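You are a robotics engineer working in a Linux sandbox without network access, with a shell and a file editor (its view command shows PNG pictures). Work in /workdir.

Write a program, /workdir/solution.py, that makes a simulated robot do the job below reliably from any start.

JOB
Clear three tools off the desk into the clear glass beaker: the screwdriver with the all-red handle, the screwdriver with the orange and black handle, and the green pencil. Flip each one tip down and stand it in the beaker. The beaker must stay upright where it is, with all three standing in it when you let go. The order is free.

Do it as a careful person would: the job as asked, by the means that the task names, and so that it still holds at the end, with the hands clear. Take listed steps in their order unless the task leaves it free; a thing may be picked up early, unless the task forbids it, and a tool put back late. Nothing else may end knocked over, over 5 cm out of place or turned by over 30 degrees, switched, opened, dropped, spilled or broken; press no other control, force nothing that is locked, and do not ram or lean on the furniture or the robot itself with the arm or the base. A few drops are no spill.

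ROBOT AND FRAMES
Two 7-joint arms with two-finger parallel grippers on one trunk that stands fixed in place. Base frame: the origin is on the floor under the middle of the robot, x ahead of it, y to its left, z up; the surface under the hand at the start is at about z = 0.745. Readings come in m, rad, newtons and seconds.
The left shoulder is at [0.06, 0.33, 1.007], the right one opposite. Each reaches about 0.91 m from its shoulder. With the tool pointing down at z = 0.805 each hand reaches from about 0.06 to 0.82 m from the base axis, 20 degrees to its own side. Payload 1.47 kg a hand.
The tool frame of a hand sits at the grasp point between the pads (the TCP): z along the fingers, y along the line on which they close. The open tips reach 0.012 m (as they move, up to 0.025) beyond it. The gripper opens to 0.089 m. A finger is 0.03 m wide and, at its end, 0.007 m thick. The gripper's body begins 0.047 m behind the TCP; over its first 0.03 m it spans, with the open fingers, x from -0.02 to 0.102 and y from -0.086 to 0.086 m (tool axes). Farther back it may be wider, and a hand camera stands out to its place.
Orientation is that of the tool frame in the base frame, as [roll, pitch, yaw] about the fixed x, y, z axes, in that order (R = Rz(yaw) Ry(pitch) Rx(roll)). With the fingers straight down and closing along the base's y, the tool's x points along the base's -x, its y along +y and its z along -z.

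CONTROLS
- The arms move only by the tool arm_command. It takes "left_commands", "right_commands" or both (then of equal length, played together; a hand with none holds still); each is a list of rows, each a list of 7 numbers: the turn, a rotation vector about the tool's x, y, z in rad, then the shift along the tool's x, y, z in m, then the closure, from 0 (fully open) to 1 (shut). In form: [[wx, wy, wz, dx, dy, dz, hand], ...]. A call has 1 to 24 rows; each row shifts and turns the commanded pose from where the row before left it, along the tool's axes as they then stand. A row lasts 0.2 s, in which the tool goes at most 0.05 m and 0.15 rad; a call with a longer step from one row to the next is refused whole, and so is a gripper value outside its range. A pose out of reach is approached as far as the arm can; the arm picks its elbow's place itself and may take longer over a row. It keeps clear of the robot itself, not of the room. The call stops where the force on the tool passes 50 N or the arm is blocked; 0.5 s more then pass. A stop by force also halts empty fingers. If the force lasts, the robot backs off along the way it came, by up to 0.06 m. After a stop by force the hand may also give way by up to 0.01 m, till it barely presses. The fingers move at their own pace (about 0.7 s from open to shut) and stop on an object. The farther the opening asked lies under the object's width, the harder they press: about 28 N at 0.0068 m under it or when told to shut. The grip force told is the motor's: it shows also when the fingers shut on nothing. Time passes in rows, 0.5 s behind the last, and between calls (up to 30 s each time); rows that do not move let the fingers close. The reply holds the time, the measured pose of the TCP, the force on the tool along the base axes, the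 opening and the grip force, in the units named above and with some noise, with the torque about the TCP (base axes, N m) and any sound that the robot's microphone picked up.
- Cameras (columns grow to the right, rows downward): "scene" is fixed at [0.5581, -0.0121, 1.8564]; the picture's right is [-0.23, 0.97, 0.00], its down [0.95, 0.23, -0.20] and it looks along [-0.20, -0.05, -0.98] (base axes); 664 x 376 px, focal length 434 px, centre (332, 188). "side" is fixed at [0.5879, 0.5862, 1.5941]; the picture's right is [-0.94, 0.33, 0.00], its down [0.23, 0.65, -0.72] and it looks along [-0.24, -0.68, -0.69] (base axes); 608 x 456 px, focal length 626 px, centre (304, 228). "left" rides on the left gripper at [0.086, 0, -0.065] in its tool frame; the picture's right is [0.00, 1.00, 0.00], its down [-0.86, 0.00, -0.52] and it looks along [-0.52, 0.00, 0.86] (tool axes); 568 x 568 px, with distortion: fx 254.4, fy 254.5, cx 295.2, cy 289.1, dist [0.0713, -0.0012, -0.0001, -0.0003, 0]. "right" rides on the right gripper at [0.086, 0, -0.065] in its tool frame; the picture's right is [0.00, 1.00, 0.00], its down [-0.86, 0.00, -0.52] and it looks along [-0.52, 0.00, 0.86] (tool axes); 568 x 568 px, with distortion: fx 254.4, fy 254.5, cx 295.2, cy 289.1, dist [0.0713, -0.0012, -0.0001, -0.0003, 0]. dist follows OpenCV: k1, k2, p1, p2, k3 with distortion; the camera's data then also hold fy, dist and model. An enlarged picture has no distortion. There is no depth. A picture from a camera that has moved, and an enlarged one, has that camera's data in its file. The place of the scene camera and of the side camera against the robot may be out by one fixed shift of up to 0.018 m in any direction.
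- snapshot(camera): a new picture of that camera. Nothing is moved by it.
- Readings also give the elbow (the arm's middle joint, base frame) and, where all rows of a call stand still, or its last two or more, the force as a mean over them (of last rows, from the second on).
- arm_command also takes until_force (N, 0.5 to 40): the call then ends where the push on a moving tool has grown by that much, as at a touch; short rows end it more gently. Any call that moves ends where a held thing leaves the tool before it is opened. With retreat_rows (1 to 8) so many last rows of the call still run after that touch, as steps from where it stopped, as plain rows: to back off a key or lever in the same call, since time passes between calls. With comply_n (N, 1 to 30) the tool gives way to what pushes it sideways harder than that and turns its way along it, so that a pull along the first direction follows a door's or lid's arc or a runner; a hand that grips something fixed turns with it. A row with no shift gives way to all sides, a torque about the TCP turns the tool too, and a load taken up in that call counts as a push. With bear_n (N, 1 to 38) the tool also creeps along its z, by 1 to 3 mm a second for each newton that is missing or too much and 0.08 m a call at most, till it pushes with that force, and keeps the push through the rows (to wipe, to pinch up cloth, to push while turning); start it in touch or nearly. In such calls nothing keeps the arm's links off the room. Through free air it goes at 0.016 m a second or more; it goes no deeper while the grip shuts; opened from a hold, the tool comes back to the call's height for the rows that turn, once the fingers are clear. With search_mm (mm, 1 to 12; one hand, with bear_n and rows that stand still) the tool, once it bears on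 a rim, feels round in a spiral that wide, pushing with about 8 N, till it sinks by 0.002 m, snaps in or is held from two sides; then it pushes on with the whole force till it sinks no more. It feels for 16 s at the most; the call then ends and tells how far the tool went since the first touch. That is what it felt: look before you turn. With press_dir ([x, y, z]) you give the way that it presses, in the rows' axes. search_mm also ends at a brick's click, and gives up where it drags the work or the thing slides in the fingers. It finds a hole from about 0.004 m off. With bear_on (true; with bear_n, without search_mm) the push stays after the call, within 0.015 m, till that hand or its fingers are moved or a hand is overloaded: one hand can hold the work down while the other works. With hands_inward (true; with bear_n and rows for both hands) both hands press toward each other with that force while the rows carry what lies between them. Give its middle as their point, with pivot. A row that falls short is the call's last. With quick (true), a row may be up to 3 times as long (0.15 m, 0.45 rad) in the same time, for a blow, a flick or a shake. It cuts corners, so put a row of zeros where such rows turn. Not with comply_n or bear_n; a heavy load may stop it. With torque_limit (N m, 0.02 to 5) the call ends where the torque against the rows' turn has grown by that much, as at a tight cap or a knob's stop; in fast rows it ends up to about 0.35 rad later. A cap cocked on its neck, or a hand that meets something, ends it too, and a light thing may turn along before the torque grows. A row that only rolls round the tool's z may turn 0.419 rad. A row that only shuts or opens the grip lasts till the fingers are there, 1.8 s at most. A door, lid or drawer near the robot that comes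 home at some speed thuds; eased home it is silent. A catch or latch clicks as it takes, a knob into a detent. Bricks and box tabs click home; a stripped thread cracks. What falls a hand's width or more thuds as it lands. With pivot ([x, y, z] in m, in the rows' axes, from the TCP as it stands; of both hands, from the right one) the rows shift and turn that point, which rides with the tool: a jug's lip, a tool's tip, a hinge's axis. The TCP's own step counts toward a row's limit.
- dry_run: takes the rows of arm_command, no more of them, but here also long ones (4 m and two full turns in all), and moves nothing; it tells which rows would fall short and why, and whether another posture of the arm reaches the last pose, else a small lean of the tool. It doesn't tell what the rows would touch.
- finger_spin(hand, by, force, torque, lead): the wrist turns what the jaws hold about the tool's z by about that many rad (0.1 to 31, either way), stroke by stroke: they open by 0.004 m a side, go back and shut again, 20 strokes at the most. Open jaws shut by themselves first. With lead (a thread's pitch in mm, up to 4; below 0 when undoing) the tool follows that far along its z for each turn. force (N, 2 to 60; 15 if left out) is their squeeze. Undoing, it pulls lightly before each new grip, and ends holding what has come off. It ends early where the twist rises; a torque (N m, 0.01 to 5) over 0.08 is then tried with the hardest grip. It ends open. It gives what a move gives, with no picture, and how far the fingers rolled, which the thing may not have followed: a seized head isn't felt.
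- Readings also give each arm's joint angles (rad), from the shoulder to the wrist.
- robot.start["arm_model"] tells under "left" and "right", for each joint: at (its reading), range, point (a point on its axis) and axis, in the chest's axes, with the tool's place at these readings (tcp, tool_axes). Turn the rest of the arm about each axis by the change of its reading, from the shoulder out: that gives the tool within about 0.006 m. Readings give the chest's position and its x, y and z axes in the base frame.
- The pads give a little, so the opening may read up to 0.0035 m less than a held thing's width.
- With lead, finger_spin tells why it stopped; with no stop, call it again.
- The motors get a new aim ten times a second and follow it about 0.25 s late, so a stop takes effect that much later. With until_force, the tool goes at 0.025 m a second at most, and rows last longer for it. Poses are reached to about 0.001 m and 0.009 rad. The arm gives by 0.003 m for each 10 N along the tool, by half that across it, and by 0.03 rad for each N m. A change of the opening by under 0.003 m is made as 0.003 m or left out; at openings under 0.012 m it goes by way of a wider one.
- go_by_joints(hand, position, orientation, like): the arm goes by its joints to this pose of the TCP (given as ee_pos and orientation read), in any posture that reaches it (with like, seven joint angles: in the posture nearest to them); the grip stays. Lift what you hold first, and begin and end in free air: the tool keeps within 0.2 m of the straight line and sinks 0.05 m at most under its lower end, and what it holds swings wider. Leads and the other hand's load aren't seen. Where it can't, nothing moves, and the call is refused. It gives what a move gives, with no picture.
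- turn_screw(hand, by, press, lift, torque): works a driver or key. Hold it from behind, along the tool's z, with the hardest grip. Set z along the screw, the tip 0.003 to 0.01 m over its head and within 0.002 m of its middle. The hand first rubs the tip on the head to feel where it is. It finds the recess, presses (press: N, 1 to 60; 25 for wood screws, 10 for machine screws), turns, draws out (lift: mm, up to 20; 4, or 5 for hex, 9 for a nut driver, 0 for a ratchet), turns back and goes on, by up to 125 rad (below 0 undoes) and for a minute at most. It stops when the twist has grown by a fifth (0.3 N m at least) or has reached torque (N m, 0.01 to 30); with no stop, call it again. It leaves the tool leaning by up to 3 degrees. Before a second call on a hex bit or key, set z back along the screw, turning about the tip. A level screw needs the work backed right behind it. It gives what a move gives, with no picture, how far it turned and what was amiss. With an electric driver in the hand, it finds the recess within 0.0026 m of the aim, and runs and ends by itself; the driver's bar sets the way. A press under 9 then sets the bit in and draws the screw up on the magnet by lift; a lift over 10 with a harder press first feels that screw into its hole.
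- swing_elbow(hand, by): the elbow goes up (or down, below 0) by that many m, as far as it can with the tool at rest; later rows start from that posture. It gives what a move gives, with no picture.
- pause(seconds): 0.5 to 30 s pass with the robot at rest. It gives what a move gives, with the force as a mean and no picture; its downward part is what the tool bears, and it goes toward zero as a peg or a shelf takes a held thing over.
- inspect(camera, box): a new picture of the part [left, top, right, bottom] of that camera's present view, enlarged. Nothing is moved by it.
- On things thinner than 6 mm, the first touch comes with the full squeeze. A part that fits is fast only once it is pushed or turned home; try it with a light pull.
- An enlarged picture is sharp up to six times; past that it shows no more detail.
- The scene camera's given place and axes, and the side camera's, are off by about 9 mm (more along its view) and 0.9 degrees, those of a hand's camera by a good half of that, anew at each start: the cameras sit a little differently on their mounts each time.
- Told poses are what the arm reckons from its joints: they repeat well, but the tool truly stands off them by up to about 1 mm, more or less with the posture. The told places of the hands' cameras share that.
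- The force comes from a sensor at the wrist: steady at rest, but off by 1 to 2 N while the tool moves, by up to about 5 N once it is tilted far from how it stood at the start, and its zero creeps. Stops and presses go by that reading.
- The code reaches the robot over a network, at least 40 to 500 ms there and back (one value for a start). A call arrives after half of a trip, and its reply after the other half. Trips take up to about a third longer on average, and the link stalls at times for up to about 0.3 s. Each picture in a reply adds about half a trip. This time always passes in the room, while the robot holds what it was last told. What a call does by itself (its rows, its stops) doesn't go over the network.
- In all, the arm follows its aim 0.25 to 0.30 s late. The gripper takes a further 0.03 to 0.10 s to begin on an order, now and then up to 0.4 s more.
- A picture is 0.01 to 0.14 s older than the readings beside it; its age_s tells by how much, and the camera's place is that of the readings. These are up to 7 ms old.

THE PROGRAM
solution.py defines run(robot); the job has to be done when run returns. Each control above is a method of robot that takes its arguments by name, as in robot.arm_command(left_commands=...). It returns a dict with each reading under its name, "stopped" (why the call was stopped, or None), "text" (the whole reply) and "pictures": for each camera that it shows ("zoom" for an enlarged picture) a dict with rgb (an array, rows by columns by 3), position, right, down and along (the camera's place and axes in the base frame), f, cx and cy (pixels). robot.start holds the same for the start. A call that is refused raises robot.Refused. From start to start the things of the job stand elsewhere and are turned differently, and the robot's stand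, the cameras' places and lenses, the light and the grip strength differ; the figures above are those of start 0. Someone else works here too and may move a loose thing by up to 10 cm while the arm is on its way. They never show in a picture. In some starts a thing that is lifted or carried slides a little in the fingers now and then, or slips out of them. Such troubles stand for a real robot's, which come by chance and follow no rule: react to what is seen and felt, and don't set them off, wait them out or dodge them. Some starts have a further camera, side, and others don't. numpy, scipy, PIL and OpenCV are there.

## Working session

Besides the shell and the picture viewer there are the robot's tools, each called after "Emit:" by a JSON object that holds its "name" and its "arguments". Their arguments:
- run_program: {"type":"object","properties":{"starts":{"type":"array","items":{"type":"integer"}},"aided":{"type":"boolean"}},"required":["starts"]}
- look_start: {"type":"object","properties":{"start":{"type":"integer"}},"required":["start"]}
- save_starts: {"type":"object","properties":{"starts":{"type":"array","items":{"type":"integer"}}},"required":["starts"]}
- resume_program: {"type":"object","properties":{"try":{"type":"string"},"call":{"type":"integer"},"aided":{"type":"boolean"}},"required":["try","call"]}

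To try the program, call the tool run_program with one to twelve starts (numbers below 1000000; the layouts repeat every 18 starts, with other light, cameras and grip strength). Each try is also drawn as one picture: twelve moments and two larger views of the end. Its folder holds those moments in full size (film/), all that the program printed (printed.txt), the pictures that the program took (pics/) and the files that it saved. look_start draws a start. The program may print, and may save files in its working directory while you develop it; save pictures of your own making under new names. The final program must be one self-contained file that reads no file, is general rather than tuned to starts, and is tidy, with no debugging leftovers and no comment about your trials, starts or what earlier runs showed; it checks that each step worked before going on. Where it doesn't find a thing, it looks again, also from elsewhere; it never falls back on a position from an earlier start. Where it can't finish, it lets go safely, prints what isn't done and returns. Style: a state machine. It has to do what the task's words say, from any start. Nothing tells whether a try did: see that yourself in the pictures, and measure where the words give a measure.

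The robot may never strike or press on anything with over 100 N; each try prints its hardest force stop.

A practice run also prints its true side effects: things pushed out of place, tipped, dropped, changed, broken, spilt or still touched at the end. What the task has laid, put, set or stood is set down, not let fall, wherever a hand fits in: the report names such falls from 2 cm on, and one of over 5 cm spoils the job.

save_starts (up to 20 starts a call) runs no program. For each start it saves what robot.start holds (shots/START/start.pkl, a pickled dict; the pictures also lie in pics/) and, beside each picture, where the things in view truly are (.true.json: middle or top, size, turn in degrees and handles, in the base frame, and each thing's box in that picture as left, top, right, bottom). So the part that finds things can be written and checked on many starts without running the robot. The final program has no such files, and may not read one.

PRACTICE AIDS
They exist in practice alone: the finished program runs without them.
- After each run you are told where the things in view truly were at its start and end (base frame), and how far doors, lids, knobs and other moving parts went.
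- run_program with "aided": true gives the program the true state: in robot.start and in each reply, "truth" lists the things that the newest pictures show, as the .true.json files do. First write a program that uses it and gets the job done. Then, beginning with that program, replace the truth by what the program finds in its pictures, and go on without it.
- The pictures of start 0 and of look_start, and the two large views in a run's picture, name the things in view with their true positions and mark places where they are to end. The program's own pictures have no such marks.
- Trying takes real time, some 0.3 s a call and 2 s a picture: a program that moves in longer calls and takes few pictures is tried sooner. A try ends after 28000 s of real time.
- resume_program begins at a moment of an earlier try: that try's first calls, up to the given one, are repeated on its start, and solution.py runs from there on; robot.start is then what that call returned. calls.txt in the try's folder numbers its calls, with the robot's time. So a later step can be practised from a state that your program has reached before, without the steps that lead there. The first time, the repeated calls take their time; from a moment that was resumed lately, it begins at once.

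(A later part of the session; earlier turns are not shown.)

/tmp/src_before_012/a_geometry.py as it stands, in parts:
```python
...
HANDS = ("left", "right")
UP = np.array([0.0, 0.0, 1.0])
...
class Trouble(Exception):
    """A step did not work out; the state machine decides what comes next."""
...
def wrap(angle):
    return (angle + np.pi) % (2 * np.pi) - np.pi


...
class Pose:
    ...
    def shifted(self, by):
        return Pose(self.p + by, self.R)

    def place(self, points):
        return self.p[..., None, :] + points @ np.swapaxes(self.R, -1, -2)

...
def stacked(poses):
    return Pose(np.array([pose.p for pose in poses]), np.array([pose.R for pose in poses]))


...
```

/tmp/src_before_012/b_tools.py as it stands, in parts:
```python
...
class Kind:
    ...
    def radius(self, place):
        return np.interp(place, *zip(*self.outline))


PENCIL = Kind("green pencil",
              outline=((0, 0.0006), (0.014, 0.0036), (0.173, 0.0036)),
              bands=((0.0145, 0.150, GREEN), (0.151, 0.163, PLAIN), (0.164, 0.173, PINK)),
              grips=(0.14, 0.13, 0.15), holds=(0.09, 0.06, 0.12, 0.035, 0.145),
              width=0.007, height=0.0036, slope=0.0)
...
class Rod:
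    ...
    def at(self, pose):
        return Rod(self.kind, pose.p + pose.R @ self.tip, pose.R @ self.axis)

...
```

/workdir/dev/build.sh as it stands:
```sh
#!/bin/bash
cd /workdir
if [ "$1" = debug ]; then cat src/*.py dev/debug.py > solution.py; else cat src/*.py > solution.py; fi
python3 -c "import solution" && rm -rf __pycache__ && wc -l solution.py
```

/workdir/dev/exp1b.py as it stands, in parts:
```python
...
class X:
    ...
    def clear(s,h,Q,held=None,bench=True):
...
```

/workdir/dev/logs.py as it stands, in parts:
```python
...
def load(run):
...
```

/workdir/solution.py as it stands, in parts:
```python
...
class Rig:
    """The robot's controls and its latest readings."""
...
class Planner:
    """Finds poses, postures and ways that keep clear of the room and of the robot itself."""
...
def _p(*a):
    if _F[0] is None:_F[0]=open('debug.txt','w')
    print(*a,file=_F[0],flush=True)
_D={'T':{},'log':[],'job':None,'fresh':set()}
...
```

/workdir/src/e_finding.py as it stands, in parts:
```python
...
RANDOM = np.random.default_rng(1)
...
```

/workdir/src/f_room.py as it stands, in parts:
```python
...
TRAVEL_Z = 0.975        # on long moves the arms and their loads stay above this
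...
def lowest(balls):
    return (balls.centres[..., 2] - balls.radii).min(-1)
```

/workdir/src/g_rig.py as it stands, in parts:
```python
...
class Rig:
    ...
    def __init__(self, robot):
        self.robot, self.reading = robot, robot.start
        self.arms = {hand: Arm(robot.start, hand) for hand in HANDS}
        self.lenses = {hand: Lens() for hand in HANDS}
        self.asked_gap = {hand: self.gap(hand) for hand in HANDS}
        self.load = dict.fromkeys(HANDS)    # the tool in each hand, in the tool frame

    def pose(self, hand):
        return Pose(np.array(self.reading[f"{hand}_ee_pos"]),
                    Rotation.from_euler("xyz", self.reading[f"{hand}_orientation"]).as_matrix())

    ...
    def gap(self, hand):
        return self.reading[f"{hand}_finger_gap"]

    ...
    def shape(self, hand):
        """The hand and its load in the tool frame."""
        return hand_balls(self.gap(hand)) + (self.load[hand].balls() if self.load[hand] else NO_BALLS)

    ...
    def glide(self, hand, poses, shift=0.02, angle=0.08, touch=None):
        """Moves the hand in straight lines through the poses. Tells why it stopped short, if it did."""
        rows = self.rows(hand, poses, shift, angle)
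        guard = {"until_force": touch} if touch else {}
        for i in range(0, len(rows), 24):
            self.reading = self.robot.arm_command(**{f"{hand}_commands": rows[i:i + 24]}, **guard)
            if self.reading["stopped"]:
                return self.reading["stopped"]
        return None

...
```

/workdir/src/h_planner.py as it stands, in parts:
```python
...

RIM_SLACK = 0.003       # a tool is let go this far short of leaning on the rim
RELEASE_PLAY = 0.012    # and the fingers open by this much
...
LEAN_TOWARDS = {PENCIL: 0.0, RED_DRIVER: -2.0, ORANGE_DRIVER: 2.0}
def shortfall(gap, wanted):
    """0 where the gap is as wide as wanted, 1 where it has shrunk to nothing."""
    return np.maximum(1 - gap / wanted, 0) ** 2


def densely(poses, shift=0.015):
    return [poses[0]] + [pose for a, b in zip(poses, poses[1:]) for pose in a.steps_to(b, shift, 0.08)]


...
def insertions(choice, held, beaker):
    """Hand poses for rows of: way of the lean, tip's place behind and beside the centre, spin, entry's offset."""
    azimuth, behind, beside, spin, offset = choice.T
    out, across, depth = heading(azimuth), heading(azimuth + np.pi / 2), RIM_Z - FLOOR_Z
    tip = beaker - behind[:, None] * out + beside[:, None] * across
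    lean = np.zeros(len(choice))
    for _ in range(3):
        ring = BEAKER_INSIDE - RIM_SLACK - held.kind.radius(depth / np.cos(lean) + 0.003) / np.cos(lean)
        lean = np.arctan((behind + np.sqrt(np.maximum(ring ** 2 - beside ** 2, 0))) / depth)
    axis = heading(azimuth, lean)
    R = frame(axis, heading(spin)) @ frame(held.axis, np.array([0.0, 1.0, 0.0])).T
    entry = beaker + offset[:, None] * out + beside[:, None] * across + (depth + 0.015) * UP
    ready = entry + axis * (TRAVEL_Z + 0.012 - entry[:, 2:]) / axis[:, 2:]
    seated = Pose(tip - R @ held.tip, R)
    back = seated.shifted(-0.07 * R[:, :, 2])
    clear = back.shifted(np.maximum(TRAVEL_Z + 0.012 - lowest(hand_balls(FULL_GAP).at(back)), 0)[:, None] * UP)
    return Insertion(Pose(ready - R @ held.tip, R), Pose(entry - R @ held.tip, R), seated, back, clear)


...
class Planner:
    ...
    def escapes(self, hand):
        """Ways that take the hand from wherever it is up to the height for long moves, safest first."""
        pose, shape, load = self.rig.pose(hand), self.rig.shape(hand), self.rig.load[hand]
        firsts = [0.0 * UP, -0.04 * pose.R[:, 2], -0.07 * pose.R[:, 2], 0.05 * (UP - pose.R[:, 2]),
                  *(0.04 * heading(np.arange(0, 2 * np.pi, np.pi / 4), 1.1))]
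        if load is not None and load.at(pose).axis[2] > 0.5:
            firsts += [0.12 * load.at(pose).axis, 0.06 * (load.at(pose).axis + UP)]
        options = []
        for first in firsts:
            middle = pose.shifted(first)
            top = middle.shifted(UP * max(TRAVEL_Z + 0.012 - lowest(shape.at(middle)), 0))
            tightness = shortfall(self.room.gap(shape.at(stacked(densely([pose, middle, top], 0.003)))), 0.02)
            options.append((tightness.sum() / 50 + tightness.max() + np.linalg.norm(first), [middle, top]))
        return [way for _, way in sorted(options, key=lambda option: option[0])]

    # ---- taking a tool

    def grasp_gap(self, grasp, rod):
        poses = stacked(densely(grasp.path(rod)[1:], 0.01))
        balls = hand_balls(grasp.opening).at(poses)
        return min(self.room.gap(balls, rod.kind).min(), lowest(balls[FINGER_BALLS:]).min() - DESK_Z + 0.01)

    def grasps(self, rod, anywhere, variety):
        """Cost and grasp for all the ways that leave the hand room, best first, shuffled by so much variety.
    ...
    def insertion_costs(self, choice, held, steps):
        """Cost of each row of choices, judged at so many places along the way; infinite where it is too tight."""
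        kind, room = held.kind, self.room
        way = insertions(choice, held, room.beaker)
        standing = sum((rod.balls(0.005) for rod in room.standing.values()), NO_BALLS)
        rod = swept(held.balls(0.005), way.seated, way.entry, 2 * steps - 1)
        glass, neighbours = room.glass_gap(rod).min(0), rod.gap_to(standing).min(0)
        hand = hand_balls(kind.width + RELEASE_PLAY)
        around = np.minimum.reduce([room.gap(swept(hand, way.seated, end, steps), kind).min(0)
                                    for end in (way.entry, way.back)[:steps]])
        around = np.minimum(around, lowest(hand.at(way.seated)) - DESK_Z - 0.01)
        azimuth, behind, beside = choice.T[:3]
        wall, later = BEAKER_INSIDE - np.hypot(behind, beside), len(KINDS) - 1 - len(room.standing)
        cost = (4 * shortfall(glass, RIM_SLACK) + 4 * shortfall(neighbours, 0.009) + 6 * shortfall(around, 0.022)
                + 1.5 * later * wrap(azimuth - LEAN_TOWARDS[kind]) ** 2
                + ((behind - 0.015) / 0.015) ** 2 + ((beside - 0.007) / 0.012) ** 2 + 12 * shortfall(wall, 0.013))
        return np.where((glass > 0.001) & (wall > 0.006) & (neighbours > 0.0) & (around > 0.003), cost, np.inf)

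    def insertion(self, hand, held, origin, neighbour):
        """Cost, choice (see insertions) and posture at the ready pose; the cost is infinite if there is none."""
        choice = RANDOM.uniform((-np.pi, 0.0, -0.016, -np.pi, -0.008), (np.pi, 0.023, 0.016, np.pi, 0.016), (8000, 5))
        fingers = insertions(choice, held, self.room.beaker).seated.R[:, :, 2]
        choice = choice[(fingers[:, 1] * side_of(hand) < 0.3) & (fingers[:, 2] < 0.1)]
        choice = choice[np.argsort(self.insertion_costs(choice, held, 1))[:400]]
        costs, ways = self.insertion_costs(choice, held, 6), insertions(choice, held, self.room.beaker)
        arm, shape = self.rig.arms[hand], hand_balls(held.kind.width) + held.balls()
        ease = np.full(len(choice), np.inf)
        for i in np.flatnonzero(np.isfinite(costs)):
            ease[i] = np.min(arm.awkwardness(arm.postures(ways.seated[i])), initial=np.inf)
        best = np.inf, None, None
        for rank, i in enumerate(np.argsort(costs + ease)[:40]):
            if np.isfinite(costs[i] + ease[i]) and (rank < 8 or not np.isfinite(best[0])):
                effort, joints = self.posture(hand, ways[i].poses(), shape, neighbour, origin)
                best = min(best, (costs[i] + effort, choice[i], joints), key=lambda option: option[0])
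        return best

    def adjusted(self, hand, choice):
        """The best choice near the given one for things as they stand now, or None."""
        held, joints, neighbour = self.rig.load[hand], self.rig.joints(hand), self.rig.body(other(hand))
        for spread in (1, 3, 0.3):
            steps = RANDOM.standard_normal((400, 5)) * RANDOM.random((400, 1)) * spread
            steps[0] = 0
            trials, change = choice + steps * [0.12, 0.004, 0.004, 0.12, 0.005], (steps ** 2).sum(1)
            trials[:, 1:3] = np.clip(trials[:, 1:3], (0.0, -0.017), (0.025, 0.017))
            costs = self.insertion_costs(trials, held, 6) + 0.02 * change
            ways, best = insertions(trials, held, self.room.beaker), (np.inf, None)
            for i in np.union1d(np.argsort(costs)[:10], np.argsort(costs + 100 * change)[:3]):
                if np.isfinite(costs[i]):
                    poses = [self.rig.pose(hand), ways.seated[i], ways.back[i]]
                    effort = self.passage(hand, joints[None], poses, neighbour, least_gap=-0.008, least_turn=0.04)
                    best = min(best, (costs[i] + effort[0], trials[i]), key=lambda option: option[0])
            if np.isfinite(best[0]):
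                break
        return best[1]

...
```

```bash
cd /workdir && python3 - <<'E'
p='src/b_tools.py';s=open(p).read()
old="""        return np.interp(place, *zip(*self.outline))
"""
new="""        return np.interp(place, *zip(*self.outline))

    def widest(self, place):
        \"\"\"The largest radius between the tip and the place.\"\"\"
        places, radii = zip(*self.outline)
        return np.interp(place, places, np.maximum.accumulate(radii))
"""
assert old in s;s=s.replace(old,new);open(p,'w').write(s)
p='src/h_planner.py';s=open(p).read()
s=s.replace("RIM_SLACK = 0.003 ","RIM_SLACK = 0.005 ").replace("held.kind.radius(depth / np.cos(lean) + 0.003)","held.kind.widest(depth / np.cos(lean) + 0.003)")
s=s.replace("cost = (4 * shortfall(glass, RIM_SLACK)","cost = (12 * shortfall(glass, RIM_SLACK)").replace("(glass > 0.001) & (wall","(glass > 0.002) & (wall")
old=s[s.index("        options = []\n        for first in firsts:"):s.index("    # ---- taking a tool")]
new='''        ways = [(np.linalg.norm(first), [pose.shifted(first)]) for first in firsts]
        options = []
        for detour, way in ways + [(0.1, [pose, *self.rig.trail[hand][::-1]])]:
            top = way[-1].shifted(UP * max(TRAVEL_Z + 0.012 - lowest(shape.at(way[-1])), 0))
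            tightness = shortfall(self.room.gap(shape.at(stacked(densely([pose, *way, top], 0.003)))), 0.02)
            options.append((tightness.sum() / 50 + 2 * tightness.max() + detour, [*way, top]))
        return [way for _, way in sorted(options, key=lambda option: option[0])]

'''
s=s.replace(old,new);open(p,'w').write(s)
p='src/g_rig.py';s=open(p).read()
s=s.replace("""    # the tool in each hand, in the tool frame
""","""    # the tool in each hand, in the tool frame
        self.trail = {hand: [] for hand in HANDS}    # where each straight move has begun since the last long one
""")
s=s.replace("""        guard = {"until_force": touch} if touch else {}
""","""        guard = {"until_force": touch} if touch else {}
        self.trail[hand].append(self.pose(hand))
""")
s=s.replace("""        if self.reading["stopped"]:
            raise Trouble(f"the {hand} arm was stopped""","""        self.trail[hand].clear()
        if self.reading["stopped"]:
            raise Trouble(f"the {hand} arm was stopped""")
open(p,'w').write(s)
E
time python3 dev/t41.py 016_start87 016_start90 016_start76 016_start78 016_start81 016_start83
```

```text
016_start87 29 right gre cost 0.9 glass 4.7 nb 1000.0 around 21.5 lean 20 [-0.022  0.014  0.007  1.553  0.004] True
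016_start87 73 right ora cost 1.0 glass 4.8 nb 8.5 around 28.3 lean 15 [ 1.979  0.017  0.01   2.983 -0.01 ] True
016_start87 145 left red cost 6.3 glass 5.0 nb 3.7 around 6.9 lean 13 [-2.425  0.013  0.012  1.687  0.016] True
016_start90 30 right gre cost 2.6 glass 4.9 nb 1000.0 around 11.1 lean 16 [0.095 0.006 0.009 1.312 0.005] True
016_start90 81 left ora cost 0.8 glass 4.7 nb 9.3 around 29.6 lean 14 [ 2.209  0.015  0.01  -0.667 -0.006] True
016_start90 154 right red cost 1.8 glass 5.4 nb 5.0 around 21.1 lean 11 [-2.583  0.01   0.014  3.135  0.009] True
016_start76 66 left gre cost 0.8 glass 4.8 nb 1000.0 around 21.0 lean 20 [-0.019  0.014  0.007  1.449  0.012] True
016_start76 145 left ora cost 0.8 glass 4.8 nb 8.5 around 28.3 lean 15 [ 2.131  0.016  0.01  -0.966  0.007] True
016_start76 226 right red cost 2.0 glass 4.9 nb 7.5 around 26.1 lean 6 [1.977 0.01  0.017 2.738 0.01 ] True
016_start78 30 right gre cost 0.8 glass 4.8 nb 1000.0 around 21.4 lean 20 [-0.039  0.014  0.007  1.55   0.007] True
016_start78 70 right ora cost 0.6 glass 4.8 nb 8.6 around 30.3 lean 15 [ 2.056  0.016  0.008 -2.651  0.003] True
016_start78 148 right red cost 2.6 glass 5.1 nb 3.0 around 31.5 lean 13 [-2.893  0.014  0.014 -2.81   0.013] True
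016_start81 61 right gre cost 0.9 glass 4.7 nb 1000.0 around 21.7 lean 20 [-0.005  0.015  0.007  1.607 -0.01 ] True
016_start81 100 right ora cost 0.6 glass 4.8 nb 8.7 around 26.9 lean 15 [ 2.052  0.016  0.008 -2.334  0.009] True
016_start81 158 right red cost 2.2 glass 7.0 nb 4.1 around 18.9 lean 12 [-2.406  0.01   0.013  3.102 -0.002] True
016_start83 28 right gre cost 0.9 glass 4.7 nb 1000.0 around 21.3 lean 20 [-0.009  0.014  0.007  1.421  0.007] True
016_start83 94 left ora cost 0.8 glass 4.9 nb 8.4 around 22.1 lean 14 [ 2.057  0.016  0.011 -0.46   0.012] True
016_start83 173 left red cost 5.6 glass 7.2 nb 0.6 around 13.0 lean 16 [-2.651  0.015  0.011  1.804  0.004] True
real	1m2.434s
user	1m23.603s
sys	0m1.654s
```

```bash
cd /workdir && python3 - <<'E'
p='src/b_tools.py';s=open(p).read()
s=s[:s.index("\n    def widest")]+s[s.index("\n\nPENCIL = Kind"):];open(p,'w').write(s)
p='src/h_planner.py';s=open(p).read()
def rep(a,b):
    global s
    assert a in s,a
    s=s.replace(a,b)
rep("""RIM_SLACK = 0.005       # a tool is let go this far short of leaning on the rim
RELEASE_PLAY = 0.012    # and the fingers open by this much
""","""RIM_ROOM = 0.005        # a tool should pass the glass at this distance
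RELEASE_PLAY = 0.012    # the fingers open by this much to let it go
""")
rep('''    """Hand poses for rows of: way of the lean, tip's place behind and beside the centre, spin, entry's offset."""
    azimuth, behind, beside, spin, offset = choice.T
''','''    """Hand poses for rows of choices.

    A choice holds the way that the tool leans, its tip's place behind and beside the floor's centre, the hand's spin
    about the tool, the tip's offset as it enters, and how far short of leaning on the rim the tool is let go.
    """
    azimuth, behind, beside, spin, offset, slack = choice.T
''')
rep("RIM_SLACK - held.kind.widest(","slack - held.kind.radius(")
rep("""        azimuth, behind, beside = choice.T[:3]
""","""        azimuth, behind, beside, _, _, slack = choice.T
""")
rep("""(12 * shortfall(glass, RIM_SLACK) + 4 * shortfall(neighbours, 0.009) + 6 * shortfall(around, 0.022)
                + 1.5 * later * wrap(azimuth - LEAN_TOWARDS[kind]) ** 2
""","""(12 * shortfall(glass, RIM_ROOM) + 5 * shortfall(neighbours, 0.009) + 6 * shortfall(around, 0.022)
                + 1.5 * later * wrap(azimuth - LEAN_TOWARDS[kind]) ** 2 + 40 * slack
""")
rep("""        choice = RANDOM.uniform((-np.pi, 0.0, -0.016, -np.pi, -0.008), (np.pi, 0.023, 0.016, np.pi, 0.016), (8000, 5))
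""","""        choice = RANDOM.uniform((-np.pi, 0.0, -0.016, -np.pi, -0.008, 0.004), (np.pi, 0.023, 0.016, np.pi, 0.016, 0.008),
                                (10000, 6))
""".replace("(np.pi, 0.023, 0.016, np.pi, 0.016, 0.008),\n                                (10000, 6))","\n                                (np.pi, 0.023, 0.016, np.pi, 0.016, 0.008), (10000, 6))").replace(", \n",",\n"))
rep("standard_normal((400, 5))","standard_normal((400, 6))")
rep("[0.12, 0.004, 0.004, 0.12, 0.005], (steps","[0.12, 0.004, 0.004, 0.12, 0.005, 0.002], (steps")
open(p,'w').write(s)
E
grep -n "RIM_SLACK" src/*.py dev/debug.py; time python3 dev/t41.py 016_start87 016_start90 016_start76 016_start78 016_start81 016_start83
```

```text
016_start87 29 right gre cost 1.1 glass 4.8 nb 1000.0 around 20.9 lean 20 [-0.027  0.014  0.008  1.425  0.012  0.005] True
016_start87 73 right ora cost 0.9 glass 5.0 nb 8.7 around 23.0 lean 15 [ 2.16   0.016  0.01  -2.784 -0.002  0.005] True
016_start87 145 left red cost 6.2 glass 3.8 nb 4.7 around 10.3 lean 16 [-2.439  0.015  0.014  1.651  0.006  0.004] True
016_start90 30 right gre cost 2.9 glass 6.3 nb 1000.0 around 11.8 lean 16 [-0.066  0.008  0.01   1.312  0.001  0.006] True
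016_start90 81 left ora cost 1.1 glass 5.3 nb 9.1 around 29.4 lean 14 [ 2.233  0.015  0.009 -0.666  0.002  0.006] True
016_start90 154 right red cost 2.7 glass 4.3 nb 5.5 around 21.7 lean 13 [-2.421  0.01   0.013  2.948  0.007  0.006] True
016_start76 66 left gre cost 1.0 glass 4.6 nb 1000.0 around 20.7 lean 20 [-0.016  0.014  0.007  1.369  0.005  0.005] True
016_start76 145 left ora cost 0.9 glass 4.8 nb 8.6 around 25.3 lean 15 [ 2.127  0.017  0.01  -0.988  0.002  0.005] True
016_start76 226 right red cost 2.4 glass 5.0 nb 7.6 around 22.3 lean 5 [1.932 0.009 0.017 2.883 0.001 0.009] True
016_start78 30 right gre cost 1.1 glass 4.8 nb 1000.0 around 21.3 lean 21 [-0.05   0.015  0.007  1.568  0.004  0.005] True
016_start78 70 right ora cost 0.8 glass 4.8 nb 8.8 around 27.0 lean 15 [ 2.026  0.015  0.009 -2.236 -0.007  0.005] True
016_start78 148 right red cost 3.6 glass 3.8 nb 3.4 around 29.9 lean 16 [-2.717  0.015  0.014 -3.157  0.007  0.005] True
016_start81 61 right gre cost 1.0 glass 4.6 nb 1000.0 around 21.3 lean 20 [-0.029  0.014  0.007  1.496  0.001  0.005] True
016_start81 100 right ora cost 0.8 glass 4.7 nb 8.8 around 29.5 lean 15 [ 2.009  0.016  0.009 -2.379  0.006  0.005] True
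016_start81 158 right red cost 3.0 glass 4.7 nb 5.8 around 18.0 lean 13 [-2.535  0.013  0.015  2.967  0.002  0.006] True
016_start83 28 right gre cost 1.1 glass 4.7 nb 1000.0 around 21.3 lean 21 [-0.048  0.015  0.007  1.427  0.003  0.005] True
016_start83 94 left ora cost 0.8 glass 5.4 nb 8.5 around 39.9 lean 14 [ 2.023  0.016  0.011  0.065 -0.     0.006] True
016_start83 173 left red cost 5.9 glass 4.2 nb 3.5 around 15.8 lean 16 [-2.71   0.015  0.015  1.835  0.001  0.005] True
real	1m2.388s
user	1m24.027s
sys	0m1.357s
```

```bash
cd /workdir && dev/build.sh debug && cat >> solution.py <<'E'
_mv=Rig.move
_hit=set()
def _m(rig,hand,poses,shift=0.02,touch=None):
    _mv(rig,hand,poses,shift,touch)
    L=rig.load[hand]
    if _D.get('state')=='insert' and L is not None and L.kind not in _hit and L.at(rig.pose(hand)).tip[2]<0.785:
        _hit.add(L.kind);raise Trouble('injected')
Rig.move=_m
_esc=Planner.escapes
def _e(pl,hand):
    w=_esc(pl,hand);_p('    escapes',[(len(x),(x[0].p-pl.rig.pose(hand).p).round(2)) for x in w[:4]]);return w
Planner.escapes=_e
E
```

```text
1914 solution.py
```

Emit:
{"name": "run_program", "arguments": {"starts": [87,83], "aided": true}}

```text
start 87: the program ran to its end; ended at 477 s after 259 calls; force stops 0; side effects: none; picture: runs/018_start87/film.png
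truly, at the start (base frame, m): insulated screwdriver middle [0.678, -0.185, 0.755], turned 103.0 degrees; glass beaker middle [0.408, -0.041, 0.8], turned -10.0 degrees; cross screwdriver middle [0.252, -0.014, 0.76], turned 136.0 degrees; pencil middle [0.31, -0.261, 0.749], turned 55.0 degrees; fuse cap middle [0.544, -0.45, 0.896], turned -91.0 degrees; left power valve retainer middle [0.572, -0.404, 0.857], turned to -0.0 degrees (shut 0.0, open 14.0); speaker plug middle [0.478, 0.13, 0.752], turned -177.0 degrees; amplifier power switch middle [0.539, -0.507, 0.886], turned to -18.0 degrees (shut -18.0, open 18.0); rectifier valve middle [0.587, -0.347, 0.833], turned -91.0 degrees; speaker lead middle [0.524, -0.015, 0.748]; amplifier standby switch middle [0.538, -0.534, 0.892], turned to 18.0 degrees (shut -18.0, open 18.0); power valve middle [0.586, -0.413, 0.831], turned -91.0 degrees; dummy load middle [0.558, 0.21, 0.781], turned -90.0 degrees; amplifier cord middle [0.611, -0.028, 0.768]; power valve middle [0.584, -0.483, 0.831], turned -91.0 degrees; pine block middle [0.651, -0.315, 0.815], turned -94.0 degrees
truly, at the end (base frame, m): insulated screwdriver middle [0.406, -0.057, 0.843], turned -8.0 degrees; glass beaker middle [0.408, -0.041, 0.8], turned -9.0 degrees; cross screwdriver middle [0.402, -0.03, 0.849], turned -61.0 degrees; pencil middle [0.423, -0.036, 0.831], turned 176.0 degrees; amplifier standby switch middle [0.538, -0.534, 0.892], turned to 18.0 degrees (shut -18.0, open 18.0); amplifier power switch middle [0.539, -0.507, 0.886], turned to -18.0 degrees (shut -18.0, open 18.0); fuse cap middle [0.544, -0.45, 0.896], turned -91.0 degrees; right power valve retainer middle [0.57, -0.474, 0.857], turned to -0.0 degrees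 (shut 0.0, open 14.0); spare preamp valve middle [0.535, 0.545, 0.798], turned -90.0 degrees; spare rectifier valve middle [0.53, 0.66, 0.815], turned -90.0 degrees; valve shield middle [0.582, -0.567, 0.836], turned -91.0 degrees; power valve middle [0.584, -0.483, 0.831], turned -91.0 degrees; valve shield middle [0.581, -0.613, 0.836], turned -91.0 degrees; valve rack middle [0.515, 0.6, 0.756], turned -90.0 degrees; power valve middle [0.586, -0.413, 0.831], turned -91.0 degrees; spare power valve middle [0.53, 0.72, 0.817], turned -90.0 degrees
truly, parts that move: left power valve retainer turns from 0 (shut) to 14 (open) degrees: -0 at the start, -0 to -0 on the way, -0 at the end; amplifier power switch turns from -18 (shut) to 18 (open) degrees: -18 at the start, -18 to -18 on the way, -18 at the end; amplifier standby switch turns from -18 (shut) to 18 (open) degrees: 18 at the start, 18 to 18 on the way, 18 at the end; bench outlet switch turns from -12 (shut) to 12 (open) degrees: -12 at the start, -12 to -12 on the way, -12 at the end; rectifier retainer turns from 0 (shut) to 14 (open) degrees: -0 at the start, -0 to -0 on the way, -0 at the end; test button slides from 0 (shut) to 2 (open) mm: -0 at the start, -0 to -0 on the way, -0 at the end; reverb knob turns from -140 (shut) to 140 (open) degrees: -50 at the start, -50 to -50 on the way, -50 at the end; bass knob turns from -140 (shut) to 140 (open) degrees: -50 at the start, -50 to -50 on the way, -50 at the end
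insert: injected
insert: injected
insert: injected
All three tools stand tip down in the beaker.

start 83: the program ran to its end; ended at 478 s after 247 calls; force stops 0; side effects: none; picture: runs/018_start83/film.png
truly, at the start (base frame, m): insulated screwdriver middle [0.678, -0.185, 0.755], turned 103.0 degrees; glass beaker middle [0.415, -0.004, 0.8], turned -76.0 degrees; cross screwdriver middle [0.374, 0.324, 0.76], turned 73.0 degrees; pencil middle [0.301, 0.033, 0.749], turned -58.0 degrees; amplifier standby switch middle [0.538, -0.534, 0.892], turned to 18.0 degrees (shut -18.0, open 18.0); amplifier power switch middle [0.539, -0.507, 0.886], turned to -18.0 degrees (shut -18.0, open 18.0); fuse cap middle [0.544, -0.45, 0.896], turned -91.0 degrees; right power valve retainer middle [0.57, -0.474, 0.857], turned to -0.0 degrees (shut 0.0, open 14.0); valve shield middle [0.582, -0.567, 0.836], turned -91.0 degrees; valve shield middle [0.581, -0.613, 0.836], turned -91.0 degrees; valve shield middle [0.58, -0.658, 0.836], turned -91.0 degrees; amplifier chassis middle [0.636, -0.581, 0.858], turned -91.0 degrees; power valve middle [0.584, -0.483, 0.831], turned -91.0 degrees; dummy load middle [0.558, 0.21, 0.781], turned -90.0 degrees; left power valve retainer middle [0.572, -0.404, 0.857], turned to -0.0 degrees (shut 0.0, open 14.0); valve shield middle [0.578, -0.744, 0.836], turned -91.0 degrees
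truly, at the end (base frame, m): insulated screwdriver middle [0.408, -0.018, 0.843], turned -75.0 degrees; glass beaker middle [0.415, -0.004, 0.8], turned -76.0 degrees; cross screwdriver middle [0.401, 0.01, 0.847], turned -71.0 degrees; pencil middle [0.43, -0.003, 0.83], turned 174.0 degrees; amplifier standby switch middle [0.538, -0.534, 0.892], turned to 18.0 degrees (shut -18.0, open 18.0); amplifier power switch middle [0.539, -0.507, 0.886], turned to -18.0 degrees (shut -18.0, open 18.0); fuse cap middle [0.544, -0.45, 0.896], turned -91.0 degrees; spare preamp valve middle [0.535, 0.545, 0.798], turned -90.0 degrees; spare rectifier valve middle [0.53, 0.66, 0.815], turned -90.0 degrees; valve shield middle [0.582, -0.567, 0.836], turned -91.0 degrees; power valve middle [0.584, -0.483, 0.831], turned -91.0 degrees; valve shield middle [0.581, -0.613, 0.836], turned -91.0 degrees; power valve middle [0.586, -0.413, 0.831], turned -91.0 degrees; valve rack middle [0.515, 0.6, 0.756], turned -90.0 degrees; valve shield middle [0.58, -0.658, 0.836], turned -91.0 degrees; amplifier chassis middle [0.636, -0.581, 0.858], turned -91.0 degrees
truly, parts that move: amplifier standby switch turns from -18 (shut) to 18 (open) degrees: 18 at the start, 18 to 18 on the way, 18 at the end; amplifier power switch turns from -18 (shut) to 18 (open) degrees: -18 at the start, -18 to -18 on the way, -18 at the end; right power valve retainer turns from 0 (shut) to 14 (open) degrees: -0 at the start, -0 to -0 on the way, -0 at the end; left power valve retainer turns from 0 (shut) to 14 (open) degrees: -0 at the start, -0 to -0 on the way, -0 at the end; bench outlet switch turns from -12 (shut) to 12 (open) degrees: -12 at the start, -12 to -12 on the way, -12 at the end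; rectifier retainer turns from 0 (shut) to 14 (open) degrees: -0 at the start, -0 to -0 on the way, -0 at the end; reverb knob turns from -140 (shut) to 140 (open) degrees: -50 at the start, -50 to -50 on the way, -50 at the end; bass knob turns from -140 (shut) to 140 (open) degrees: -50 at the start, -50 to -50 on the way, -50 at the end
insert: injected
insert: injected
insert: injected
All three tools stand tip down in the beaker.
```

```bash
cd /workdir && dev/build.sh debug; grep -h -A3 "injected" runs/018*/debug.txt | cut -c1-250; grep -h "!! moved\|!! dry\|adjust failed" runs/018*/debug.txt | cut -c1-200
```

```text
1914 solution.py
   TROUBLE insert Trouble('injected')
[insert] calls 35-43 t=100 cpu=2.4 mem=440
    escapes [(2, array([0., 0., 0.])), (6, array([0., 0., 0.])), (2, array([ 0.02, -0.  ,  0.12])), (2, array([ 0.04, -0.  ,  0.11]))]
[recover] calls 44-45 t=104 cpu=0.1 mem=440
--
   TROUBLE insert Trouble('injected')
[insert] calls 104-112 t=219 cpu=2.2 mem=440
    escapes [(2, array([0., 0., 0.])), (2, array([-0.01,  0.01,  0.12])), (2, array([-0.01,  0.02,  0.12])), (6, array([0., 0., 0.]))]
[recover] calls 113-114 t=224 cpu=0.1 mem=440
--
   TROUBLE insert Trouble('injected')
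[insert] calls 201-209 t=399 cpu=2.2 mem=467
    escapes [(2, array([-0.01, -0.01,  0.12])), (6, array([0., 0., 0.])), (2, array([-0.03, -0.01,  0.12])), (2, array([0., 0., 0.]))]
[recover] calls 210-211 t=404 cpu=0.1 mem=467
--
   TROUBLE insert Trouble('injected')
[insert] calls 40-48 t=97 cpu=2.3 mem=421
    escapes [(2, array([0., 0., 0.])), (2, array([ 0.02, -0.  ,  0.12])), (6, array([0., 0., 0.])), (2, array([ 0.04, -0.  ,  0.11]))]
[recover] calls 49-50 t=102 cpu=0.1 mem=421
--
   TROUBLE insert Trouble('injected')
[insert] calls 108-116 t=217 cpu=2.2 mem=432
    escapes [(2, array([0., 0., 0.])), (2, array([-0.01,  0.01,  0.12])), (6, array([0., 0., 0.])), (2, array([-0.01,  0.03,  0.12]))]
[recover] calls 117-118 t=222 cpu=0.1 mem=432
--
   TROUBLE insert Trouble('injected')
[insert] calls 209-217 t=402 cpu=2.3 mem=457
    escapes [(6, array([0., 0., 0.])), (2, array([-0.01, -0.01,  0.12])), (2, array([-0.02, -0.02,  0.12])), (2, array([0., 0., 0.]))]
[recover] calls 218-219 t=407 cpu=0.1 mem=457
```

Emit:
{"name": "run_program", "arguments": {"starts": [91,92,93,97,98,100], "aided": true}}

```text
start 91: the program ran to its end; ended at 471 s after 204 calls; force stops 0; side effects: none; picture: runs/019_start91/film.png
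truly, at the start (base frame, m): insulated screwdriver middle [0.728, -0.185, 0.755], turned 103.0 degrees; glass beaker middle [0.475, 0.024, 0.8], turned -179.0 degrees; cross screwdriver middle [0.404, 0.361, 0.76], turned -73.0 degrees; pencil middle [0.388, -0.129, 0.749], turned -19.0 degrees; amplifier standby switch middle [0.588, -0.534, 0.892], turned to 18.0 degrees (shut -18.0, open 18.0); amplifier power switch middle [0.589, -0.507, 0.886], turned to -18.0 degrees (shut -18.0, open 18.0); valve shield middle [0.63, -0.658, 0.836], turned -91.0 degrees; valve shield middle [0.631, -0.613, 0.836], turned -91.0 degrees; valve shield middle [0.628, -0.744, 0.836], turned -91.0 degrees; valve shield middle [0.632, -0.567, 0.836], turned -91.0 degrees; fuse cap middle [0.594, -0.45, 0.896], turned -91.0 degrees; valve shield middle [0.627, -0.791, 0.836], turned -91.0 degrees; amplifier chassis middle [0.686, -0.581, 0.858], turned -91.0 degrees; valve shield middle [0.626, -0.836, 0.836], turned -91.0 degrees; power valve middle [0.634, -0.483, 0.831], turned -91.0 degrees; speaker plug middle [0.528, 0.13, 0.752], turned -177.0 degrees
truly, at the end (base frame, m): insulated screwdriver middle [0.465, 0.011, 0.843], turned 31.0 degrees; glass beaker middle [0.475, 0.024, 0.8], turned -179.0 degrees; cross screwdriver middle [0.462, 0.038, 0.846], turned -69.0 degrees; pencil middle [0.49, 0.026, 0.83], turned 170.0 degrees; amplifier standby switch middle [0.588, -0.534, 0.892], turned to 18.0 degrees (shut -18.0, open 18.0); amplifier power switch middle [0.589, -0.507, 0.886], turned to -18.0 degrees (shut -18.0, open 18.0); fuse cap middle [0.594, -0.45, 0.896], turned -91.0 degrees; spare preamp valve middle [0.585, 0.545, 0.798], turned -90.0 degrees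; spare rectifier valve middle [0.58, 0.66, 0.815], turned -90.0 degrees
truly, parts that move: amplifier standby switch turns from -18 (shut) to 18 (open) degrees: 18 at the start, 18 to 18 on the way, 18 at the end; amplifier power switch turns from -18 (shut) to 18 (open) degrees: -18 at the start, -18 to -18 on the way, -18 at the end; left power valve retainer turns from 0 (shut) to 14 (open) degrees: -0 at the start, -0 to -0 on the way, -0 at the end; bench outlet switch turns from -12 (shut) to 12 (open) degrees: -12 at the start, -12 to -12 on the way, -12 at the end; rectifier retainer turns from 0 (shut) to 14 (open) degrees: -0 at the start, -0 to -0 on the way, -0 at the end; reverb knob turns from -140 (shut) to 140 (open) degrees: -50 at the start, -50 to -50 on the way, -50 at the end; test button slides from 0 (shut) to 2 (open) mm: -0 at the start, -0 to -0 on the way, -0 at the end; valve type knob turns from -50 (shut) to 100 (open) degrees: -0 at the start, -0 to -0 on the way, -0 at the end
lift: the right hand did not get through (stopped in row 16 (right hand): the held thing left the tool; the commanded pose is now the measured one)
The green pencil has slipped out of the fingers.
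All three tools stand tip down in the beaker.

start 92: the program ran to its end; ended at 382 s after 207 calls; force stops 0; side effects: none; picture: runs/019_start92/film.png
truly, at the start (base frame, m): insulated screwdriver middle [0.678, -0.235, 0.755], turned 103.0 degrees; glass beaker middle [0.257, -0.124, 0.8], turned 103.0 degrees; cross screwdriver middle [0.273, 0.268, 0.76], turned 162.0 degrees; pencil middle [0.408, -0.129, 0.749], turned -71.0 degrees; speaker plug middle [0.478, 0.08, 0.752], turned -177.0 degrees; dummy load middle [0.558, 0.16, 0.781], turned -90.0 degrees
truly, at the end (base frame, m): insulated screwdriver middle [0.273, -0.117, 0.844], turned 129.0 degrees; glass beaker middle [0.257, -0.124, 0.8], turned 103.0 degrees; cross screwdriver middle [0.245, -0.119, 0.849], turned -40.0 degrees; pencil middle [0.271, -0.13, 0.83], turned 154.0 degrees; fuse cap middle [0.544, -0.5, 0.896], turned -91.0 degrees; amplifier standby switch middle [0.538, -0.584, 0.892], turned to 18.0 degrees (shut -18.0, open 18.0); amplifier power switch middle [0.539, -0.557, 0.886], turned to -18.0 degrees (shut -18.0, open 18.0); right power valve retainer middle [0.57, -0.524, 0.857], turned to -0.0 degrees (shut 0.0, open 14.0); left power valve retainer middle [0.572, -0.454, 0.857], turned to -0.0 degrees (shut 0.0, open 14.0); spare rectifier valve middle [0.53, 0.61, 0.815], turned -90.0 degrees; spare preamp valve middle [0.535, 0.495, 0.798], turned -90.0 degrees; spare power valve middle [0.53, 0.67, 0.817], turned -90.0 degrees; power valve middle [0.584, -0.533, 0.831], turned -91.0 degrees; power valve middle [0.586, -0.463, 0.831], turned -91.0 degrees; valve shield middle [0.582, -0.617, 0.836], turned -91.0 degrees;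 valve rack middle [0.515, 0.55, 0.756], turned -90.0 degrees
truly, parts that move: amplifier standby switch turns from -18 (shut) to 18 (open) degrees: 18 at the start, 18 to 18 on the way, 18 at the end; amplifier power switch turns from -18 (shut) to 18 (open) degrees: -18 at the start, -18 to -18 on the way, -18 at the end; bench outlet switch turns from -12 (shut) to 12 (open) degrees: -12 at the start, -12 to -12 on the way, -12 at the end; test button slides from 0 (shut) to 2 (open) mm: -0 at the start, -0 to -0 on the way, -0 at the end; rectifier retainer turns from 0 (shut) to 14 (open) degrees: -0 at the start, -0 to -0 on the way, -0 at the end; reverb knob turns from -140 (shut) to 140 (open) degrees: -50 at the start, -50 to -50 on the way, -50 at the end; bass knob turns from -140 (shut) to 140 (open) degrees: -50 at the start, -50 to -50 on the way, -50 at the end; voltage knob turns from -120 (shut) to 120 (open) degrees: -120 at the start, -120 to -120 on the way, -120 at the end
All three tools stand tip down in the beaker.

start 93: the program ran to its end; ended at 578 s after 249 calls; force stops 0; side effects: none; picture: runs/019_start93/film.png
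truly, at the start (base frame, m): insulated screwdriver middle [0.728, -0.185, 0.755], turned 103.0 degrees; glass beaker middle [0.472, -0.15, 0.8], turned -142.0 degrees; cross screwdriver middle [0.327, 0.283, 0.76], turned -20.0 degrees; pencil middle [0.355, -0.178, 0.749], turned -64.0 degrees; speaker plug middle [0.528, 0.13, 0.752], turned -177.0 degrees; dummy load middle [0.608, 0.21, 0.781], turned -90.0 degrees; speaker lead middle [0.574, -0.015, 0.748]
truly, at the end (base frame, m): insulated screwdriver middle [0.479, -0.164, 0.843], turned 180.0 degrees; glass beaker middle [0.472, -0.15, 0.8], turned -142.0 degrees; cross screwdriver middle [0.463, -0.135, 0.846], turned -70.0 degrees; pencil middle [0.487, -0.151, 0.83], turned 159.0 degrees; amplifier standby switch middle [0.588, -0.534, 0.892], turned to 18.0 degrees (shut -18.0, open 18.0); amplifier power switch middle [0.589, -0.507, 0.886], turned to -18.0 degrees (shut -18.0, open 18.0); fuse cap middle [0.594, -0.45, 0.896], turned -91.0 degrees; spare preamp valve middle [0.585, 0.545, 0.798], turned -90.0 degrees; spare rectifier valve middle [0.58, 0.66, 0.815], turned -90.0 degrees
truly, parts that move: amplifier standby switch turns from -18 (shut) to 18 (open) degrees: 18 at the start, 18 to 18 on the way, 18 at the end; amplifier power switch turns from -18 (shut) to 18 (open) degrees: -18 at the start, -18 to -18 on the way, -18 at the end; bench outlet switch turns from -12 (shut) to 12 (open) degrees: -12 at the start, -12 to -12 on the way, -12 at the end; rectifier retainer turns from 0 (shut) to 14 (open) degrees: -0 at the start, -0 to -0 on the way, -0 at the end; left power valve retainer turns from 0 (shut) to 14 (open) degrees: -0 at the start, -0 to -0 on the way, -0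 at the end; reverb knob turns from -140 (shut) to 140 (open) degrees: -50 at the start, -50 to -50 on the way, -50 at the end; test button slides from 0 (shut) to 2 (open) mm: -0 at the start, -0 to -0 on the way, -0 at the end; bass knob turns from -140 (shut) to 140 (open) degrees: -50 at the start, -50 to -50 on the way, -50 at the end
lift: the left hand did not get through (stopped in row 5 (left hand): the held thing left the tool; the commanded pose is now the measured one)
The orange and black screwdriver has slipped out of the fingers.
All three tools stand tip down in the beaker.

start 97: the program ran to its end; ended at 388 s after 201 calls; force stops 0; side effects: none; picture: runs/019_start97/film.png
truly, at the start (base frame, m): insulated screwdriver middle [0.678, -0.235, 0.755], turned 103.0 degrees; glass beaker middle [0.432, -0.289, 0.8], turned 160.0 degrees; cross screwdriver middle [0.347, 0.175, 0.76], turned -97.0 degrees; pencil middle [0.337, -0.233, 0.749], turned -78.0 degrees; speaker plug middle [0.478, 0.08, 0.752], turned -177.0 degrees; dummy load middle [0.558, 0.16, 0.781], turned -90.0 degrees; speaker lead middle [0.524, -0.065, 0.748]; amplifier cord middle [0.611, -0.078, 0.768]; note pad middle [0.738, -0.028, 0.857], turned -121.0 degrees; fuse cap middle [0.544, -0.5, 0.896], turned -91.0 degrees
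truly, at the end (base frame, m): insulated screwdriver middle [0.424, -0.303, 0.842], turned -106.0 degrees; glass beaker middle [0.432, -0.289, 0.8], turned 160.0 degrees; cross screwdriver middle [0.423, -0.272, 0.846], turned -71.0 degrees; pencil middle [0.447, -0.287, 0.83], turned 172.0 degrees; fuse cap middle [0.544, -0.5, 0.896], turned -91.0 degrees; amplifier standby switch middle [0.538, -0.584, 0.892], turned to 18.0 degrees (shut -18.0, open 18.0); amplifier power switch middle [0.539, -0.557, 0.886], turned to -18.0 degrees (shut -18.0, open 18.0); right power valve retainer middle [0.57, -0.524, 0.857], turned to -0.0 degrees (shut 0.0, open 14.0); left power valve retainer middle [0.572, -0.454, 0.857], turned to -0.0 degrees (shut 0.0, open 14.0); spare rectifier valve middle [0.53, 0.61, 0.815], turned -90.0 degrees; spare preamp valve middle [0.535, 0.495, 0.798], turned -90.0 degrees; spare power valve middle [0.53, 0.67, 0.817], turned -90.0 degrees; power valve middle [0.584, -0.533, 0.831], turned -91.0 degrees; power valve middle [0.586, -0.463, 0.831], turned -91.0 degrees; valve shield middle [0.582, -0.617, 0.836], turned -91.0 degrees; valve rack middle [0.515, 0.55, 0.756], turned -90.0 degrees
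truly, parts that move: amplifier standby switch turns from -18 (shut) to 18 (open) degrees: 18 at the start, 18 to 18 on the way, 18 at the end; amplifier power switch turns from -18 (shut) to 18 (open) degrees: -18 at the start, -18 to -18 on the way, -18 at the end; bench outlet switch turns from -12 (shut) to 12 (open) degrees: -12 at the start, -12 to -12 on the way, -12 at the end; test button slides from 0 (shut) to 2 (open) mm: -0 at the start, -0 to -0 on the way, -0 at the end; reverb knob turns from -140 (shut) to 140 (open) degrees: -50 at the start, -50 to -50 on the way, -50 at the end; rectifier retainer turns from 0 (shut) to 14 (open) degrees: -0 at the start, -0 to -0 on the way, -0 at the end; left power valve retainer turns from 0 (shut) to 14 (open) degrees: -0 at the start, -0 to -0 on the way, -0 at the end; right power valve retainer turns from 0 (shut) to 14 (open) degrees: -0 at the start, -0 to -0 on the way, -0 at the end
take: the orange and black screwdriver has been moved
All three tools stand tip down in the beaker.

start 98: the program ran to its end; ended at 335 s after 192 calls; force stops 0; side effects: none; picture: runs/019_start98/film.png
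truly, at the start (base frame, m): insulated screwdriver middle [0.678, -0.185, 0.755], turned 103.0 degrees; glass beaker middle [0.247, -0.053, 0.8], turned 131.0 degrees; cross screwdriver middle [0.364, 0.293, 0.76], turned -163.0 degrees; pencil middle [0.327, -0.22, 0.749], turned 108.0 degrees; amplifier standby switch middle [0.538, -0.534, 0.892], turned to 18.0 degrees (shut -18.0, open 18.0); amplifier power switch middle [0.539, -0.507, 0.886], turned to -18.0 degrees (shut -18.0, open 18.0); speaker plug middle [0.478, 0.13, 0.752], turned -177.0 degrees; fuse cap middle [0.544, -0.45, 0.896], turned -91.0 degrees; valve shield middle [0.58, -0.658, 0.836], turned -91.0 degrees; valve shield middle [0.581, -0.613, 0.836], turned -91.0 degrees; dummy load middle [0.558, 0.21, 0.781], turned -90.0 degrees; valve shield middle [0.582, -0.567, 0.836], turned -91.0 degrees; right power valve retainer middle [0.57, -0.474, 0.857], turned to -0.0 degrees (shut 0.0, open 14.0); speaker lead middle [0.524, -0.015, 0.748]; valve shield middle [0.578, -0.744, 0.836], turned -91.0 degrees; amplifier chassis middle [0.636, -0.581, 0.858], turned -91.0 degrees
truly, at the end (base frame, m): insulated screwdriver middle [0.238, -0.067, 0.842], turned 72.0 degrees; glass beaker middle [0.248, -0.054, 0.8], turned 132.0 degrees; cross screwdriver middle [0.243, -0.038, 0.848], turned -95.0 degrees; pencil middle [0.263, -0.051, 0.83], turned 175.0 degrees; amplifier standby switch middle [0.538, -0.534, 0.892], turned to 18.0 degrees (shut -18.0, open 18.0); amplifier power switch middle [0.539, -0.507, 0.886], turned to -18.0 degrees (shut -18.0, open 18.0); fuse cap middle [0.544, -0.45, 0.896], turned -91.0 degrees; right power valve retainer middle [0.57, -0.474, 0.857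], turned to -0.0 degrees (shut 0.0, open 14.0); spare preamp valve middle [0.535, 0.545, 0.798], turned -90.0 degrees; spare rectifier valve middle [0.53, 0.66, 0.815], turned -90.0 degrees; valve shield middle [0.582, -0.567, 0.836], turned -91.0 degrees; power valve middle [0.584, -0.483, 0.831], turned -91.0 degrees; valve shield middle [0.581, -0.613, 0.836], turned -91.0 degrees; power valve middle [0.586, -0.413, 0.831], turned -91.0 degrees; valve rack middle [0.515, 0.6, 0.756], turned -90.0 degrees; spare power valve middle [0.53, 0.72, 0.817], turned -90.0 degrees
truly, parts that move: amplifier standby switch turns from -18 (shut) to 18 (open) degrees: 18 at the start, 18 to 18 on the way, 18 at the end; amplifier power switch turns from -18 (shut) to 18 (open) degrees: -18 at the start, -18 to -18 on the way, -18 at the end; right power valve retainer turns from 0 (shut) to 14 (open) degrees: -0 at the start, -0 to -0 on the way, -0 at the end; bench outlet switch turns from -12 (shut) to 12 (open) degrees: -12 at the start, -12 to -12 on the way, -12 at the end; rectifier retainer turns from 0 (shut) to 14 (open) degrees: -0 at the start, -0 to -0 on the way, -0 at the end; reverb knob turns from -140 (shut) to 140 (open) degrees: -50 at the start, -50 to -50 on the way, -50 at the end; left power valve retainer turns from 0 (shut) to 14 (open) degrees: -0 at the start, -0 to -0 on the way, -0 at the end; test button slides from 0 (shut) to 2 (open) mm: -0 at the start, -0 to -0 on the way, -0 at the end
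insert: the way into the beaker is not as it was
All three tools stand tip down in the beaker.

start 100: the program ran to its end; ended at 435 s after 205 calls; force stops 0; side effects: none; picture: runs/019_start100/film.png
truly, at the start (base frame, m): insulated screwdriver middle [0.678, -0.185, 0.755], turned 103.0 degrees; glass beaker middle [0.313, -0.215, 0.8], turned 85.0 degrees; cross screwdriver middle [0.348, 0.275, 0.76], turned -178.0 degrees; pencil middle [0.258, -0.043, 0.749], turned -13.0 degrees; amplifier standby switch middle [0.538, -0.534, 0.892], turned to 18.0 degrees (shut -18.0, open 18.0); amplifier power switch middle [0.539, -0.507, 0.886], turned to -18.0 degrees (shut -18.0, open 18.0); fuse cap middle [0.544, -0.45, 0.896], turned -91.0 degrees; speaker plug middle [0.478, 0.13, 0.752], turned -177.0 degrees; valve shield middle [0.58, -0.658, 0.836], turned -91.0 degrees; valve shield middle [0.581, -0.613, 0.836], turned -91.0 degrees; dummy load middle [0.558, 0.21, 0.781], turned -90.0 degrees; valve shield middle [0.582, -0.567, 0.836], turned -91.0 degrees; right power valve retainer middle [0.57, -0.474, 0.857], turned to -0.0 degrees (shut 0.0, open 14.0); valve shield middle [0.578, -0.744, 0.836], turned -91.0 degrees; speaker lead middle [0.524, -0.015, 0.748]; amplifier chassis middle [0.636, -0.581, 0.858], turned -91.0 degrees
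truly, at the end (base frame, m): insulated screwdriver middle [0.303, -0.228, 0.842], turned 15.0 degrees; glass beaker middle [0.313, -0.215, 0.8], turned 85.0 degrees; cross screwdriver middle [0.304, -0.199, 0.847], turned -81.0 degrees; pencil middle [0.328, -0.215, 0.831], turned 165.0 degrees; amplifier standby switch middle [0.538, -0.534, 0.892], turned to 18.0 degrees (shut -18.0, open 18.0); amplifier power switch middle [0.539, -0.507, 0.886], turned to -18.0 degrees (shut -18.0, open 18.0); fuse cap middle [0.544, -0.45, 0.896], turned -91.0 degrees; right power valve retainer middle [0.57, -0.474, 0.857], turned to -0.0 degrees (shut 0.0, open 14.0); spare preamp valve middle [0.535, 0.545, 0.798], turned -90.0 degrees; spare rectifier valve middle [0.53, 0.66, 0.815], turned -90.0 degrees; valve shield middle [0.582, -0.567, 0.836], turned -91.0 degrees; power valve middle [0.584, -0.483, 0.831], turned -91.0 degrees; valve shield middle [0.581, -0.613, 0.836], turned -91.0 degrees; power valve middle [0.586, -0.413, 0.831], turned -91.0 degrees; valve rack middle [0.515, 0.6, 0.756], turned -90.0 degrees; spare power valve middle [0.53, 0.72, 0.817], turned -90.0 degrees
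truly, parts that move: amplifier standby switch turns from -18 (shut) to 18 (open) degrees: 18 at the start, 18 to 18 on the way, 18 at the end; amplifier power switch turns from -18 (shut) to 18 (open) degrees: -18 at the start, -18 to -18 on the way, -18 at the end; right power valve retainer turns from 0 (shut) to 14 (open) degrees: -0 at the start, -0 to -0 on the way, -0 at the end; bench outlet switch turns from -12 (shut) to 12 (open) degrees: -12 at the start, -12 to -12 on the way, -12 at the end; reverb knob turns from -140 (shut) to 140 (open) degrees: -50 at the start, -50 to -50 on the way, -50 at the end; rectifier retainer turns from 0 (shut) to 14 (open) degrees: -0 at the start, -0 to -0 on the way, -0 at the end; test button slides from 0 (shut) to 2 (open) mm: -0 at the start, -0 to -0 on the way, -0 at the end; left power valve retainer turns from 0 (shut) to 14 (open) degrees: -0 at the start, -0 to -0 on the way, -0 at the end
take: the green pencil has been moved
All three tools stand tip down in the beaker.
```

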